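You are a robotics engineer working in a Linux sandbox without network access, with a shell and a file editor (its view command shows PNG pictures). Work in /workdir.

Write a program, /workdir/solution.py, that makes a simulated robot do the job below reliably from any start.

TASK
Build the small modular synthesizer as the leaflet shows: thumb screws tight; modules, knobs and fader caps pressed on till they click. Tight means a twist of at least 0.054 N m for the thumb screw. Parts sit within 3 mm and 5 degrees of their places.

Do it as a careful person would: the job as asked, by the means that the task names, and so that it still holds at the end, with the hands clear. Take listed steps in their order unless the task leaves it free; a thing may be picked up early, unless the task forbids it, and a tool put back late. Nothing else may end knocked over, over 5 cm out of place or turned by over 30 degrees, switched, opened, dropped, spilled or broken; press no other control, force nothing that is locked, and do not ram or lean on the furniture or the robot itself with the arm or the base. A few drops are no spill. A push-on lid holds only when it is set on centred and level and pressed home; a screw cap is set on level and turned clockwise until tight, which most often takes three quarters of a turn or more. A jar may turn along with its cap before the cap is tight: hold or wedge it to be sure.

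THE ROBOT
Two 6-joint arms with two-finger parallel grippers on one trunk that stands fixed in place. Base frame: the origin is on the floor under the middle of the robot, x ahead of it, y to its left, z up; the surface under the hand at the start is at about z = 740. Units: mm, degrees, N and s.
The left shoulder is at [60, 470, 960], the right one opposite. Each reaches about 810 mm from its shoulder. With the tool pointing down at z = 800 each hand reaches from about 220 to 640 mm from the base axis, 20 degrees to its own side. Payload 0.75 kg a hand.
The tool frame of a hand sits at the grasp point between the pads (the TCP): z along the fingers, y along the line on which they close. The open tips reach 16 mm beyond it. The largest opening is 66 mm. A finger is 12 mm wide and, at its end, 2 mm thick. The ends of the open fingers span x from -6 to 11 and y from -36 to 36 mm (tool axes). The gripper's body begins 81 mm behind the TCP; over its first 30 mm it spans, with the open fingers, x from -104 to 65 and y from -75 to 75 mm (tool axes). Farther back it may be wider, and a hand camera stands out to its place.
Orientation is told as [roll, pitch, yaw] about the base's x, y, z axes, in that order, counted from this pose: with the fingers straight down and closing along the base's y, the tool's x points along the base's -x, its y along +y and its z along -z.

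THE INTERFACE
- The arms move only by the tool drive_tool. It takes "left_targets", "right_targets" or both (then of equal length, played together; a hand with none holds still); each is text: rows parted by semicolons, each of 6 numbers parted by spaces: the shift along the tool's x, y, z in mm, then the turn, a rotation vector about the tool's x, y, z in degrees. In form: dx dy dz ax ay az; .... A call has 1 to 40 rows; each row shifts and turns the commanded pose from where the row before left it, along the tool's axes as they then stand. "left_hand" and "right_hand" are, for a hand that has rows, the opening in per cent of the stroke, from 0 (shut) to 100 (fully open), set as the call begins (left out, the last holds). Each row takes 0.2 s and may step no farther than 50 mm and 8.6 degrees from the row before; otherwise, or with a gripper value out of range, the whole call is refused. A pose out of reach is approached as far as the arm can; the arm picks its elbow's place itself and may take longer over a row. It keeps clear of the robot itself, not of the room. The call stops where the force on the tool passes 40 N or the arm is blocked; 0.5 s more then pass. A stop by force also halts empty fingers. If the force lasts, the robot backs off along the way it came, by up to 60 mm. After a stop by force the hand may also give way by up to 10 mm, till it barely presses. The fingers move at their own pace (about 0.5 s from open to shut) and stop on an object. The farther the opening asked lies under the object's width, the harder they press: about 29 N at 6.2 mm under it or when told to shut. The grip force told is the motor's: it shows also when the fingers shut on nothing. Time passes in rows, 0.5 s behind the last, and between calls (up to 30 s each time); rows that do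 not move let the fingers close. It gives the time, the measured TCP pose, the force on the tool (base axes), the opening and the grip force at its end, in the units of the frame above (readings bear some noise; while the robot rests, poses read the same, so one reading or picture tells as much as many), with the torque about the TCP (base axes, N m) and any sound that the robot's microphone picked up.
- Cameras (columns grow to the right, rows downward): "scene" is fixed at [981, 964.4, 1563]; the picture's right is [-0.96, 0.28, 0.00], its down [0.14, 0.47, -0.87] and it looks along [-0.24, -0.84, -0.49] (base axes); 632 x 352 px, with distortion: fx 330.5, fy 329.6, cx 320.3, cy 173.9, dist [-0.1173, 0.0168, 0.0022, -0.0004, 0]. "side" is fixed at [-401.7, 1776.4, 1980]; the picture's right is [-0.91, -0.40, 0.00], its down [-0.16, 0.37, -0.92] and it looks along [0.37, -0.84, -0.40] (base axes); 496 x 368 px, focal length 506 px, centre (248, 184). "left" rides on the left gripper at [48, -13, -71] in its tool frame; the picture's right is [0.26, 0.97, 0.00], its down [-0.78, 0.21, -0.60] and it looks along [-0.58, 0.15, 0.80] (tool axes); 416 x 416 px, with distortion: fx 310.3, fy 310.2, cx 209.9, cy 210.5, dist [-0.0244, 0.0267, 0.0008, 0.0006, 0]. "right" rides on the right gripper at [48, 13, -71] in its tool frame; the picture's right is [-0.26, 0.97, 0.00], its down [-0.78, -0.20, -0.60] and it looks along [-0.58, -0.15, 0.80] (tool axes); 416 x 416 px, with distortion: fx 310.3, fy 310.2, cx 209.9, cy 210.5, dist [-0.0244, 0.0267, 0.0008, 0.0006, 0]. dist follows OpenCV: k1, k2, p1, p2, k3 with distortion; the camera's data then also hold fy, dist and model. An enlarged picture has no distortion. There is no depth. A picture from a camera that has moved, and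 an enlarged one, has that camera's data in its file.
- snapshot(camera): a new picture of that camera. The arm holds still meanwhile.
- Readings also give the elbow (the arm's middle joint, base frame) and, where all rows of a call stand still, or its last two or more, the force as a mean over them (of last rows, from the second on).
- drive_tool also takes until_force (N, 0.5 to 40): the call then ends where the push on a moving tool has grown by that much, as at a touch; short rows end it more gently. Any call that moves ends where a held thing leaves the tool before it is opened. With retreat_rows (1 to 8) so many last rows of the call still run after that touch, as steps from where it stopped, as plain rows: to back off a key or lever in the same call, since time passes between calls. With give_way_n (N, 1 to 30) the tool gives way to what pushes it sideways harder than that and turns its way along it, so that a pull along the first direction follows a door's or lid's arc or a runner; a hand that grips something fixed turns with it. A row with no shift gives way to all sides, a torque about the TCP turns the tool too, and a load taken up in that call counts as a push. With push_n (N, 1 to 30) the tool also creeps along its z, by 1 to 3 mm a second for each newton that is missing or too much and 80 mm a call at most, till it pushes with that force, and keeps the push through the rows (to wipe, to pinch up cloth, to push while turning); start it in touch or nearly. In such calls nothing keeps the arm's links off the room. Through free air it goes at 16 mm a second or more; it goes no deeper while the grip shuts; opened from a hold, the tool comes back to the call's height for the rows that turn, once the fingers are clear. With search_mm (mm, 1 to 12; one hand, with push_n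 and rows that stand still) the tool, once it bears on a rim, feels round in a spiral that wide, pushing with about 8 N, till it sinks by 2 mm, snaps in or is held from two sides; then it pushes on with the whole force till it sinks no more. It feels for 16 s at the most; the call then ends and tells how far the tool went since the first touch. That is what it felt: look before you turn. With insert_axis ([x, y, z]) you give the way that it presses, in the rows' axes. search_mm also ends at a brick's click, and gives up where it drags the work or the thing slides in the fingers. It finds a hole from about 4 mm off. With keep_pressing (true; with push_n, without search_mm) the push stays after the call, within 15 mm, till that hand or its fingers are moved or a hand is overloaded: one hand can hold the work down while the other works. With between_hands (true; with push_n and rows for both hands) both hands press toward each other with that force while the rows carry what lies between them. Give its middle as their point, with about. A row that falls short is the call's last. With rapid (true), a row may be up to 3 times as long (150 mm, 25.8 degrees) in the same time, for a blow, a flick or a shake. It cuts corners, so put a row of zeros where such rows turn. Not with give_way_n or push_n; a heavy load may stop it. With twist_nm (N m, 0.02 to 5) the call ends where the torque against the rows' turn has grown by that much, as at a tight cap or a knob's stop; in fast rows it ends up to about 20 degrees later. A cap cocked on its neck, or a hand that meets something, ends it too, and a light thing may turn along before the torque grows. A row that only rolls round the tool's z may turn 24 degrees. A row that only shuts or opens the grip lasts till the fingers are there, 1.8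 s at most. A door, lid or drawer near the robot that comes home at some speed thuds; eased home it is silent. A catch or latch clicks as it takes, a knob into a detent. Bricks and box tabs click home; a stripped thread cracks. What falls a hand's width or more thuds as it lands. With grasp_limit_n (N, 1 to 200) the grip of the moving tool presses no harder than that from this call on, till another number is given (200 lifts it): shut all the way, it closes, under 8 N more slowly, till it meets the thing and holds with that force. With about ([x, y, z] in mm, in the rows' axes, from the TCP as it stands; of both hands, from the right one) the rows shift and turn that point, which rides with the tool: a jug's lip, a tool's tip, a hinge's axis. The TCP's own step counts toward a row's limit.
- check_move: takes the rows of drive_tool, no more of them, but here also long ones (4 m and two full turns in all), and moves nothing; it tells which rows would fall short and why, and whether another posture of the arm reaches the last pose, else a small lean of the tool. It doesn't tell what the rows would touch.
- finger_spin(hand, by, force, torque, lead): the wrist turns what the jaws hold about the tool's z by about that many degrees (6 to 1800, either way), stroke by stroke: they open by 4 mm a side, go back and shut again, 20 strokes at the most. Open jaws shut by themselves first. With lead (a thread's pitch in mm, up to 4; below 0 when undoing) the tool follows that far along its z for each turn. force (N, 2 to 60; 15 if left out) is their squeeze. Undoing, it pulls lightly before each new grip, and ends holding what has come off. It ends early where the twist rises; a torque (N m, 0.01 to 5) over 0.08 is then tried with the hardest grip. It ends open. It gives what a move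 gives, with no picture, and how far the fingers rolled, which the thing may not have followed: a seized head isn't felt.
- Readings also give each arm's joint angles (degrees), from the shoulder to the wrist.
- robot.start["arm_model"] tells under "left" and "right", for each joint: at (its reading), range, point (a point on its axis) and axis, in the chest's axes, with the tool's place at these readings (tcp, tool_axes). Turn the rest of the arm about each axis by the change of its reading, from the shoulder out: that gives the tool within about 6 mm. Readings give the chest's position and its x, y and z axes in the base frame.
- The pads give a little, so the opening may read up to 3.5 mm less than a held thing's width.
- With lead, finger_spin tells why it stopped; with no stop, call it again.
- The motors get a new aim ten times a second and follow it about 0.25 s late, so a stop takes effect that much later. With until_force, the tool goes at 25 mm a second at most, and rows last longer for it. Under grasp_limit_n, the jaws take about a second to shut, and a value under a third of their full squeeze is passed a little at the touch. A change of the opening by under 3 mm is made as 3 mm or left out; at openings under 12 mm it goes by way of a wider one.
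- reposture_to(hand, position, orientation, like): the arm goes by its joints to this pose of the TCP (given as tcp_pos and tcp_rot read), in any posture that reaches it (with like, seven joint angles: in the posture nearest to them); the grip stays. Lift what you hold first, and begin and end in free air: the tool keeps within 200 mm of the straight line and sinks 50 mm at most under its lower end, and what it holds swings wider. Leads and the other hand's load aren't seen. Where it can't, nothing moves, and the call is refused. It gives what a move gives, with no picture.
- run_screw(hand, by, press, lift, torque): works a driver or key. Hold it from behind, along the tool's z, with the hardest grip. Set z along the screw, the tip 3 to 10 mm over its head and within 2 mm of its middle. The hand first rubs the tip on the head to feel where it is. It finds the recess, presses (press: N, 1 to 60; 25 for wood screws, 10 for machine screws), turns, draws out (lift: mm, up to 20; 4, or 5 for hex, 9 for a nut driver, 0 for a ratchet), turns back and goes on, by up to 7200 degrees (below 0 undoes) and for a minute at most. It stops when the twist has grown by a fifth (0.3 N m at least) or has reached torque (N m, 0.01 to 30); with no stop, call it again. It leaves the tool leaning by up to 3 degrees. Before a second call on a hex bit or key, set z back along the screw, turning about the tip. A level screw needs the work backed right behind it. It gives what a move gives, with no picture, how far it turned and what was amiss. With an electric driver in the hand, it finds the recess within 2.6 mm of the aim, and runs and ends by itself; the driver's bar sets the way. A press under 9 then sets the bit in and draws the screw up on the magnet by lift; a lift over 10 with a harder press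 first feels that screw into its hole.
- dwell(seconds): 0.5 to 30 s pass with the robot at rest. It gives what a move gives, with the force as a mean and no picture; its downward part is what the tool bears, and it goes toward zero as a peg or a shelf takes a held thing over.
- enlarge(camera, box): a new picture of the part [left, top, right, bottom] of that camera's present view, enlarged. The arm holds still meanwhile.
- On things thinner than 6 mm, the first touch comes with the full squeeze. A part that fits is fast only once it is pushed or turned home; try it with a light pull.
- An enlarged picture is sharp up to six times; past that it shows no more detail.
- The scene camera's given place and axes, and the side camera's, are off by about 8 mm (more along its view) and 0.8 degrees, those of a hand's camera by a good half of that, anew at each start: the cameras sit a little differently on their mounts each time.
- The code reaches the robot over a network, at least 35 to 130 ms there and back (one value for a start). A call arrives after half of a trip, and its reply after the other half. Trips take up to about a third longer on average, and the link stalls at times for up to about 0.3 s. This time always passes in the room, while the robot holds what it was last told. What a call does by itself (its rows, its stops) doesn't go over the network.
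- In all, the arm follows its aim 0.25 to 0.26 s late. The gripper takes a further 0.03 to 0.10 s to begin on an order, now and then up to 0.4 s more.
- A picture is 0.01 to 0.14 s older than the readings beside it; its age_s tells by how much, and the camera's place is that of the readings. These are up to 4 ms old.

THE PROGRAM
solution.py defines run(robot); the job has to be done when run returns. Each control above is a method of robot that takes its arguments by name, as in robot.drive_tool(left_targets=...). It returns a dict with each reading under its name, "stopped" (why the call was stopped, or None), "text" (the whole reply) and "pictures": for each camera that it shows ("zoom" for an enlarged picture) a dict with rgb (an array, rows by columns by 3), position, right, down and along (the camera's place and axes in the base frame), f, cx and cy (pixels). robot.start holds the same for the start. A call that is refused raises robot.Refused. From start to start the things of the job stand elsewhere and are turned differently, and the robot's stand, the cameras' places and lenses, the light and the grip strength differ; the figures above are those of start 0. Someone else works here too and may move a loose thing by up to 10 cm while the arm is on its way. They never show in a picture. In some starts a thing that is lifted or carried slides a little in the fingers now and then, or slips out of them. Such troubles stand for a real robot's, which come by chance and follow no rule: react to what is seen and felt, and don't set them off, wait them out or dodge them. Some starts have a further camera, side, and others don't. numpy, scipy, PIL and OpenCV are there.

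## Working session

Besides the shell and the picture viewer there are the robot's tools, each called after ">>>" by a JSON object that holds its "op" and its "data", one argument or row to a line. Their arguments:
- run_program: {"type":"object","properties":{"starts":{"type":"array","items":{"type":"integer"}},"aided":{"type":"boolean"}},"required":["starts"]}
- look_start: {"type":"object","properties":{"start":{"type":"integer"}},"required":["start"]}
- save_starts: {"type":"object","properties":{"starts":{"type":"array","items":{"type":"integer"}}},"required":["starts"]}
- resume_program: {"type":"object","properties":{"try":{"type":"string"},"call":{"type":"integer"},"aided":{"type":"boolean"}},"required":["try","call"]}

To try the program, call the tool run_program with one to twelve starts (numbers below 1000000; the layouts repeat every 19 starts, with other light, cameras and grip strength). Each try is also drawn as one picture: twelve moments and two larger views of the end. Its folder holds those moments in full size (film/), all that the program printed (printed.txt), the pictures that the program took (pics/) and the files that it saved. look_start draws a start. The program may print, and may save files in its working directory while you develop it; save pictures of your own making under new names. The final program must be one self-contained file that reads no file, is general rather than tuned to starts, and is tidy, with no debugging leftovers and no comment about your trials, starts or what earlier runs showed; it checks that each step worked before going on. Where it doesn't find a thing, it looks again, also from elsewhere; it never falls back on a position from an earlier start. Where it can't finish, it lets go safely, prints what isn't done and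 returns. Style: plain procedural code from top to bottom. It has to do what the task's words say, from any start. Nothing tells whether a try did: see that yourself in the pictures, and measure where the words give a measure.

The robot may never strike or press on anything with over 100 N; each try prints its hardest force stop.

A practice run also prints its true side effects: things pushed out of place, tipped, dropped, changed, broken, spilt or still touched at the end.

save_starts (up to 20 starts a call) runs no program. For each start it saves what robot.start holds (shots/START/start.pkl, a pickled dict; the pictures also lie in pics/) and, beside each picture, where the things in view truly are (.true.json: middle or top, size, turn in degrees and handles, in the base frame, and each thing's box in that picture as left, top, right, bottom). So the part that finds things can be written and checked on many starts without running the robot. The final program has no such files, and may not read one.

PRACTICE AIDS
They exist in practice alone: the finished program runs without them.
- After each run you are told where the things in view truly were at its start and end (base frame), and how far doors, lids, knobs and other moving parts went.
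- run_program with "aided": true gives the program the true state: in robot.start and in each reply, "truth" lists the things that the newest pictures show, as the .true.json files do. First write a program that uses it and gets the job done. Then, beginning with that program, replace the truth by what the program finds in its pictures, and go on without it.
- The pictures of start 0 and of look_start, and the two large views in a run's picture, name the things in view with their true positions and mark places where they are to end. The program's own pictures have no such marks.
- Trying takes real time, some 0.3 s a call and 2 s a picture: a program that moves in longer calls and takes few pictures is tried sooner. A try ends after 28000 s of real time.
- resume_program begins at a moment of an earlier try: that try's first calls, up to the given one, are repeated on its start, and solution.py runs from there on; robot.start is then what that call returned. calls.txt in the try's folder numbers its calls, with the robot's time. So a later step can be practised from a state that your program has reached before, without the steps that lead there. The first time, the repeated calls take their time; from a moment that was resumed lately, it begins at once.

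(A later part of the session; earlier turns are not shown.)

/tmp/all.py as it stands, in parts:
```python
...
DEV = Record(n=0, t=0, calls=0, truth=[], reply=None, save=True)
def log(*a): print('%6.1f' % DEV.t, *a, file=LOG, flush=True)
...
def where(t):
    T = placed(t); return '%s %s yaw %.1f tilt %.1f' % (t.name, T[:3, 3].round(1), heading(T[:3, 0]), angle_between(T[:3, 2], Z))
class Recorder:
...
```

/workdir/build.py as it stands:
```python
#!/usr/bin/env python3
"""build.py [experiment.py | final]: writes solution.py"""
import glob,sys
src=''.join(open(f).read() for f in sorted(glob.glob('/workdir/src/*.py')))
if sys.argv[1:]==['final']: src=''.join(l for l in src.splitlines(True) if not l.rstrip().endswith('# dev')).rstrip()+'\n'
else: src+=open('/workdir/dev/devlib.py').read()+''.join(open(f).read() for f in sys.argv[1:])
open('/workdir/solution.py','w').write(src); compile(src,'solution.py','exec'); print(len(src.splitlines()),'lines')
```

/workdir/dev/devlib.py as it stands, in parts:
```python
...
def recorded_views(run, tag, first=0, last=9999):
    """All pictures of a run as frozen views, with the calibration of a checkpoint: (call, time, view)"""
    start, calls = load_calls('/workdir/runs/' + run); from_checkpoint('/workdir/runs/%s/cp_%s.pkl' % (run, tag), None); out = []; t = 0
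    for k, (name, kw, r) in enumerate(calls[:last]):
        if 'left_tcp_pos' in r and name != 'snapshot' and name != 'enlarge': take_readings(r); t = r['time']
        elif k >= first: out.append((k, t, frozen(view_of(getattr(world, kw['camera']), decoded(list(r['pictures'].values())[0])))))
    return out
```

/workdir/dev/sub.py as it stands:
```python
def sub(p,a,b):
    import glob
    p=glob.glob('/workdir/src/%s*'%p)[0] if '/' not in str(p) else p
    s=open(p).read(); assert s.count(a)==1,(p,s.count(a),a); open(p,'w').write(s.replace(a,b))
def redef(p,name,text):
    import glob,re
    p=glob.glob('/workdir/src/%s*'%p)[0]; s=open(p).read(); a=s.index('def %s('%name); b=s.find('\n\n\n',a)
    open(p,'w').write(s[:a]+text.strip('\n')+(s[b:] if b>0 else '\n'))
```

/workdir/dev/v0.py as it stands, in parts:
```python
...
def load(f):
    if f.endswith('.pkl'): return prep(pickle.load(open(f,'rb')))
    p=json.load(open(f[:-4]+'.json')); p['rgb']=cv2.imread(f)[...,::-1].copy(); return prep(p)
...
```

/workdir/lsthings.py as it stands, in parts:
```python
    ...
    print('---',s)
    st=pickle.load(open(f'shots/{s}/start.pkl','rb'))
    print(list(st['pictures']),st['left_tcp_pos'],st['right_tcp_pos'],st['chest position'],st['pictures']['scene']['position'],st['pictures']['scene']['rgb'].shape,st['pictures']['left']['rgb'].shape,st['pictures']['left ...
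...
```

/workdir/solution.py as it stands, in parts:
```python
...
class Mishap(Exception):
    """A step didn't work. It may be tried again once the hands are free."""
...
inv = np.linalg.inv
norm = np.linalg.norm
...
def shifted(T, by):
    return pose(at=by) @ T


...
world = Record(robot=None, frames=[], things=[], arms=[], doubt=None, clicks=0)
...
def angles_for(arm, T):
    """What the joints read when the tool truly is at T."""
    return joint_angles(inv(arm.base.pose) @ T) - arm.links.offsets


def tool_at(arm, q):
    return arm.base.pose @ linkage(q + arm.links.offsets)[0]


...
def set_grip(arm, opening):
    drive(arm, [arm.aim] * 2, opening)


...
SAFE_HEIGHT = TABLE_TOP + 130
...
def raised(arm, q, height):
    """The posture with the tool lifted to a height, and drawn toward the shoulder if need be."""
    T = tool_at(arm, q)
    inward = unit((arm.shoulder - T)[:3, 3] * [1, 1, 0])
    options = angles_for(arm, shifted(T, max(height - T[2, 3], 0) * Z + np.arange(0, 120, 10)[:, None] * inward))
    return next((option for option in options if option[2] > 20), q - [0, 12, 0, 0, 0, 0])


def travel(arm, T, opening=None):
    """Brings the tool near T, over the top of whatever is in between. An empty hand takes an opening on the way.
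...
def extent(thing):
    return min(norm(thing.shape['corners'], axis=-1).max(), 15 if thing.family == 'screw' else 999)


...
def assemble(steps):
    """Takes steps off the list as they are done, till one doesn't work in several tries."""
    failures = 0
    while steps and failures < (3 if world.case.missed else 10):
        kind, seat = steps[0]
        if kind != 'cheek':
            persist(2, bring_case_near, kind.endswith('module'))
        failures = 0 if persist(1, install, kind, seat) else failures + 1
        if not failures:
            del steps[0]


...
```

```bash
cd /workdir
for f in $(grep -a -l "slipped" runs/03[12]*/log.txt runs/04[01]*/log.txt); do grep -a -B7 "MISHAP.*slipped" $f | grep -a -E "   \. |MISHAP|GRIP" | cut -c1-150 | sed -E 's/lag \[[^]]*\]//' | tail -4; done | head -48; sed -n '91,178p' src/50_motion.py; sed -n '40,132p' src/55_paths.py
```

```text
 339.0    . r 2 [ 544.1 -318.6  783. ]  F [5. 1. 5.] w 15.1 29.5
 339.0 GRIP cheek 15.1 16 [-0.01  0.01  0.75]
 341.5    . r 6 [ 543.3 -318.8  820.3]  F [-10.  -4.  -0.] w 0.0 22.7 stopped in row 6 (right hand): the held
 341.5 MISHAP the cheek slipped out of the fingers
1330.9    . r 2 [ 414.4 -420.3  749.7]  F [-6. -3.  5.] w 11.7 31.0
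1330.9 GRIP screw 11.7 14 [-0.82  0.07 -0.44]
1332.8    . r 5 [ 415.3 -419.6  770.1]  F [ 0. -0. -0.] w 0.0 21.9 stopped in row 4 (right hand): the held th
1332.8 MISHAP the screw slipped out of the fingers
 593.2    . l 2 [310.7 314.6 781. ]  F [-1.  1.  3.] w 11.1 33.2
 593.2 GRIP green module 11.1 10.4 [-0.6   0.09  0.17]
 595.6    . l 5 [311.8 314.  823.7]  F [-2.  0. -1.] w 0.0 25.7 stopped in row 5 (left hand): the held thing 
 595.6 MISHAP the green module slipped out of the fingers
1515.2    . r 2 [ 381.1 -384.1  757.5]  F [-3. -0. 13.] w 10.1 33.1
1515.2 GRIP screw 10.1 14 [-1.03  0.46 -3.78]
1516.9    . r 6 [ 381.5 -384.9  769.3]  F [-2. -0.  1.] w 0.0 26.8 stopped in row 3 (right hand): the held th
1516.9 MISHAP the screw slipped out of the fingers
 557.8    . l 2 [459.2 361.4 783.8]  F [ 2. -0. -2.] w 11.2 33.5
 557.8 GRIP blue module 11.2 10.4 [-0.38  0.3  -1.03]
 560.1    . l 5 [460.6 357.1 827.7]  F [0. 0. 0.] w 0.0 25.8 stopped in row 5 (left hand): the held thing lef
 560.1 MISHAP the blue module slipped out of the fingers
 770.1 GRIP white module 11.1 10.4 [-0.23  0.32  0.56]
 772.0    . l 5 [429.8 454.5 822.7]  F [ 0. -0. -8.] w 11.1 32.2
 774.5    . l 15 [491.8 350.9 883.5]  F [ 1. -0.  0.] w 0.0 24.4 stopped in row 6 (left hand): the held
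 774.5 MISHAP the white module slipped out of the fingers
 859.2    . l 2 [519.2 502.1 780.2]  F [10.  1. -1.] w 11.2 27.7
 859.2 GRIP blue module 11.2 10.4 [-0.22  0.08  1.4 ]
 861.5    . l 5 [517.9 501.9 821.9]  F [-4. -0. -1.] w 0.0 21.1 stopped in row 5 (left hand): the held thing 
 861.5 MISHAP the blue module slipped out of the fingers
 313.7    . r 2 [ 534.4 -360.   784.3]  F [ 4.  1. -1.] w 15.1 32.6
 313.7 GRIP cheek 15.1 16 [ 0.02 -0.31  2.13]
 316.1    . r 5 [ 534.9 -359.6  826.3]  F [ 5.  2. -0.] w 0.0 23.4 stopped in row 5 (right hand): the held th
 316.1 MISHAP the cheek slipped out of the fingers
def drive(arm, aims, opening=None, **options):
    """Commands a row for each set of joint angles, and the opening in mm. A stop that wasn't asked for is a mishap."""
    rows = rows_of(arm, aims)
    if opening is not None:
        options[arm.name + '_hand'] = float(np.clip(100 * opening / STROKE, 0, 100))
    for first in range(0, len(rows), 40):
        reply = listen(world.robot.drive_tool(**{arm.name + '_targets': '; '.join(rows[first:first + 40])}, **options))
        take_readings(reply)
        log_reply(arm, reply, aims[-1], len(rows))  # dev
        cut_short = reply['stopped'] or 'out of reach' in reply['text']
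        if cut_short:
            break
    if not cut_short:
        arm.aim = np.array(aims[-1])
    elif reply['stopped'] or not bears(arm):
        arm.aim = arm.links.angles
    if lost_hold(arm):
        raise Mishap(f'the {arm.holds.name} slipped out of the fingers')
    if reply['stopped'] and 'twist_nm' not in options:
        raise Mishap(reply['stopped'])
    return reply


def set_grip(arm, opening):
    drive(arm, [arm.aim] * 2, opening)


def relax(arm):
    """In free air no joint is farther from its aim than friction allows: a greater gap is a drift of the aim."""
    arm.aim = arm.links.angles + np.clip(arm.aim - arm.links.angles, *TRAIL)


def spaced(corners, stride=42):
    """Joint angles along the lines between corners, close enough together to be rows."""
    rows = []
    for a, b in zip(corners, corners[1:]):
        path = linkage(np.linspace(a, b, 13))[0]
        steps = inv(path[:-1]) @ path[1:]
        count = 12 * max(norm(steps[:, :3, 3], axis=1).max() / stride, norm(turn_of(steps), axis=1).max() / min(8.2, stride / 3))
        rows.extend(np.linspace(a, b, int(count) + 2)[1:])
    return rows


def follow(arm, corners, opening=None, stride=42):
    """Moves through sets of joint angles, aiming past each by as much as the joints will trail."""
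    ways = np.diff([arm.links.angles, *corners], axis=0)
    aims = corners + TRAIL.mean(0) + 0.8 * np.ptp(TRAIL, axis=0) * np.clip(ways / 0.2, -1, 1)
    reply = drive(arm, spaced([arm.aim, *aims], stride), opening)
    relax(arm)
    return reply


def bears(arm):
    """Whether the tool is pushed upward by more than the joints' friction can account for."""
    return arm.force[2] > 7.5


def nudge(arm, T, point=TIP):
    """One small step that brings a point of the tool toward where the pose T has it.
    The large joints move in jerks, so each of them is only used where that pays."""
    q, weights = arm.links.angles, np.array([1, 1, 0.8, 0.7, 0.7, 1])
    miss = step_between(placed(arm.tool) @ pose(at=point), T @ pose(at=point)) * weights
    effect, choices = jacobian(q + arm.links.offsets, point) * weights[:, None], []
    for large in itertools.product((0, 1), repeat=3):
        used = effect * (*large, 1, 1, 1)
        step = np.linalg.solve(used.T @ used + 0.05 * np.eye(6), used.T @ miss)
        choices.append((np.sum((used @ step - miss) ** 2) + np.sum((0.13 * used) ** 2), step))
    step = min(choices, key=lambda choice: choice[0])[1]
    aim = np.where(abs(step) > 0.05, q + step + np.where(step > 0, TRAIL[1], TRAIL[0]), 0.85 * arm.aim + 0.15 * q)
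    reply = drive(arm, [*spaced([arm.aim, aim], 12), aim])
    if not bears(arm):
        arm.aim = arm.aim + np.sign(step) * ((arm.links.angles - q) * np.sign(step) > 0.08) * (abs(step) > 0.05)
        relax(arm)
    return reply


def miss_of(arm, T, point=TIP):
    return apply(T, point) - apply(placed(arm.tool), point)


def creep(arm, T, tolerance=0.6, point=TIP, tries=8):
    """Nudges till a point of the tool is where the pose T has it; its height matters less."""
    for _ in range(tries):
        if norm(miss_of(arm, T, point) * [1, 1, 0.4]) < tolerance and norm(step_between(placed(arm.tool), T)[3:]) < 2.2:
            return
        nudge(arm, T, point)


def other_arm(arm):
    return world.left if arm is world.right else world.right


def room(arm, scene, T, opening):
    """The hand's least clearance at each pose, less a margin that grows from the fingertips backward."""
    points = hand_points(arm, opening)
    return np.min(clearance(scene, apply(T, points)) - np.clip(0.06 * (16 - points[:, 2]), 0, 6), -1)


def strain(q, limit=1.0):
    """How awkward postures are: 0 in the middle of the joints' ranges, infinite beyond what is usable."""
    usable = np.array([[-110, -60, 24, -125, 13, -168], [110, 67, 165, 125, 116, 168]])
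    easy = np.array([[-90, -30, 55, -60, 28, -140], [90, 55, 150, 60, 98, 140]])
    beyond = np.maximum(np.maximum((easy[0] - q) / (easy[0] - usable[0]), (q - easy[1]) / (usable[1] - easy[1])), 0)
    return np.where(np.all(beyond <= limit, -1), np.sum(beyond ** 2, -1), np.inf)


def way_is_clear(arm, scene, corners, opening):
    """Whether the hand and its load keep off everything, more so the farther they are from the path's ends."""
    path = tool_at(arm, np.array(spaced(corners, 20)))
    gaps = room(arm, scene, path, opening)
    if arm.holds:
        gaps = np.minimum(gaps, clearance(scene, apply(path @ arm.holds.pose, skin(arm.holds.shape['corners'], 15))).min(1))
    from_ends = cdist(path[:, :3, 3], tool_at(arm, np.array([corners[0], corners[-1]]))[:, :3, 3]).min(1)
    return np.all(gaps > np.minimum(0.2 * from_ends - 2, 18))


def raised(arm, q, height):
    """The posture with the tool lifted to a height, and drawn toward the shoulder if need be."""
    T = tool_at(arm, q)
    inward = unit((arm.shoulder - T)[:3, 3] * [1, 1, 0])
    options = angles_for(arm, shifted(T, max(height - T[2, 3], 0) * Z + np.arange(0, 120, 10)[:, None] * inward))
    return next((option for option in options if option[2] > 20), q - [0, 12, 0, 0, 0, 0])


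def travel(arm, T, opening=None):
    """Brings the tool near T, over the top of whatever is in between. An empty hand takes an opening on the way.
    The joints don't keep in step in a wide swing, so that is finished before the hand comes down."""
    opening = None if arm.holds else opening
    start, goal, scene = arm.links.angles, angles_for(arm, T), obstacles(arm)
    if np.isnan(goal[2]):
        raise Mishap('a place is out of reach')
    ways = [[start, goal]] if abs(goal[0] - start[0]) < 6 else []
    ways += [[start, raised(arm, start, height), raised(arm, goal, height), goal] for height in SAFE_HEIGHT + np.array([-30, 10, 60, 120])]
    corners = next((way for way in ways if way_is_clear(arm, scene, way, max(arm.width, opening or 0))), ways[-1])
    for stretch in corners[:3], corners[2:]:
        stops = [b for a, b in zip(stretch, stretch[1:]) if norm(b - a) > 0.01]
        if stops or opening is not None:
            follow(arm, stops or stretch[-1:], opening)
        opening = None


def glide(arm, T, opening=None, stride=12):
    """Moves the tool to about T in a straight line, as far as it reaches."""
    start = placed(arm.tool)
    step = step_between(start, T)
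    shares = np.linspace(0, 1, int(norm(step) / 40) + 2)[1:]
    corners = angles_for(arm, np.array([nudged(start, share * step) for share in shares]))
    return follow(arm, [q for q in corners if q[2] > 15] or [arm.links.angles], opening, stride)


def park(arm):
    T = pose(POINTING_DOWN, (330, 450 * arm.out, TABLE_TOP + 230))
    if norm(miss_of(arm, T)) > 25:
        travel(arm, T, STROKE)


def aim_camera(arm, point, distance, direction=Z):
    """Moves the camera to see a point from about that direction, in the part of the picture above the fingers."""
    choices = np.array(list(itertools.product(range(0, 360, 30), (1, 14, 27, 40, 53, 66), range(0, 360, 20), (0, 50, 120))))
    R = about(2, choices[:, 0]) @ about(1, choices[:, 1]) @ about(2, choices[:, 2])
    tools = pose(R @ about(0, 170), point + (distance + choices[:, 3:]) * R[:, :, 2]) @ inv(arm.camera.pose)
    q, scene = angles_for(arm, tools), obstacles(arm)
    cost = (strain(q) + (angle_between(R[:, :, 2], direction) / 22) ** 2 + choices[:, 3] / 80
            + np.nan_to_num(norm(q - arm.links.angles, axis=1)) / 130)
    for k in np.argsort(cost)[:np.isfinite(cost).sum()]:
        if room(arm, scene, tools[k], STROKE) > 20:
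            travel(arm, tools[k], STROKE)
            return


def picture(arm, point=None, size=0):
    """A view from the arm's camera; with a point, enlarged so that it shows size mm around it."""
    if point is not None:
        whole = view_of(arm, arm.lens)
        half = np.clip(whole.focal[0] * size / 2 / norm(point - whole.camera[:3, 3]), whole.size[0] / 12, whole.size.min() / 2)
        middle = np.clip(project(whole, point), half, whole.size - half)
        frame = [int(value) for value in np.r_[middle - half, middle + half]]
        return view_of(arm, listen(world.robot.enlarge(camera=arm.name, box=frame))['pictures']['zoom'])
    return view_of(arm, listen(world.robot.snapshot(camera=arm.name))['pictures'][arm.name])
```

>>> {"op": "save_starts", "data": {
  "starts": [161,164,165]
}}

```text
shots/161: start.pkl, pics/000_scene.true.json, pics/000_right.true.json, pics/000_left.true.json, pics/000_side.true.json
shots/164: start.pkl, pics/000_scene.true.json, pics/000_right.true.json, pics/000_left.true.json, pics/000_side.true.json
shots/165: start.pkl, pics/000_scene.true.json, pics/000_right.true.json, pics/000_left.true.json, pics/000_side.true.json
```

```bash
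cd /workdir && python3 - <<'EOF'
import pickle
exec(open('dev/sub.py').read())
sub('90',"    while steps and failures < (3 if world.case.missed else 10):","    while steps and failures < 15:")
keys=[list(pickle.load(open(f'shots/{s}/start.pkl','rb'))['left_tcp_pos']) for s in (161,164,165)]
print(keys)
open('dev/stress.py','w').write('''PLAIN = %r
_pick_up = pick_up
def pick_up(thing, carry):
    done = _pick_up(thing, carry)
    if done and DEV.rng is not None and DEV.rng.random() < (0.4 if extent(thing) > 30 else 0.17):
        arm = carry.arm
        if DEV.rng.random() < 0.3:
            T = shifted(carry.target @ inv(thing.pose), 45 * Z); q = angles_for(arm, T); share = DEV.rng.uniform(0.1, 0.7)
            travel(arm, tool_at(arm, raised(arm, arm.links.angles + share * (q - arm.links.angles), SAFE_HEIGHT - 20)))
        log('DROP', where(thing))
        set_grip(arm, arm.width + 8); set_grip(arm, 0)
        raise Mishap('dropped')
    return done
_run = run
def run(robot):
    import traceback
    key = list(robot.start['left_tcp_pos'])
    DEV.rng = None if any(norm(np.subtract(key, one)) < 0.5 for one in PLAIN) else np.random.default_rng(int(abs(key[0] * 1000 + key[1] * 10)))
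    try: _run(Recorder(robot))
    except Exception: log('CRASH', traceback.format_exc()); raise
''' % [[float(v) for v in k] for k in keys])
EOF
python3 build.py dev/stress.py; rm -rf src_047; cp -r src src_047
```

```text
[[315.4, 159.2, 1068.8], [343.7, 77.5, 997.0], [288.1, 2.4, 1037.2]]
2289 lines
```

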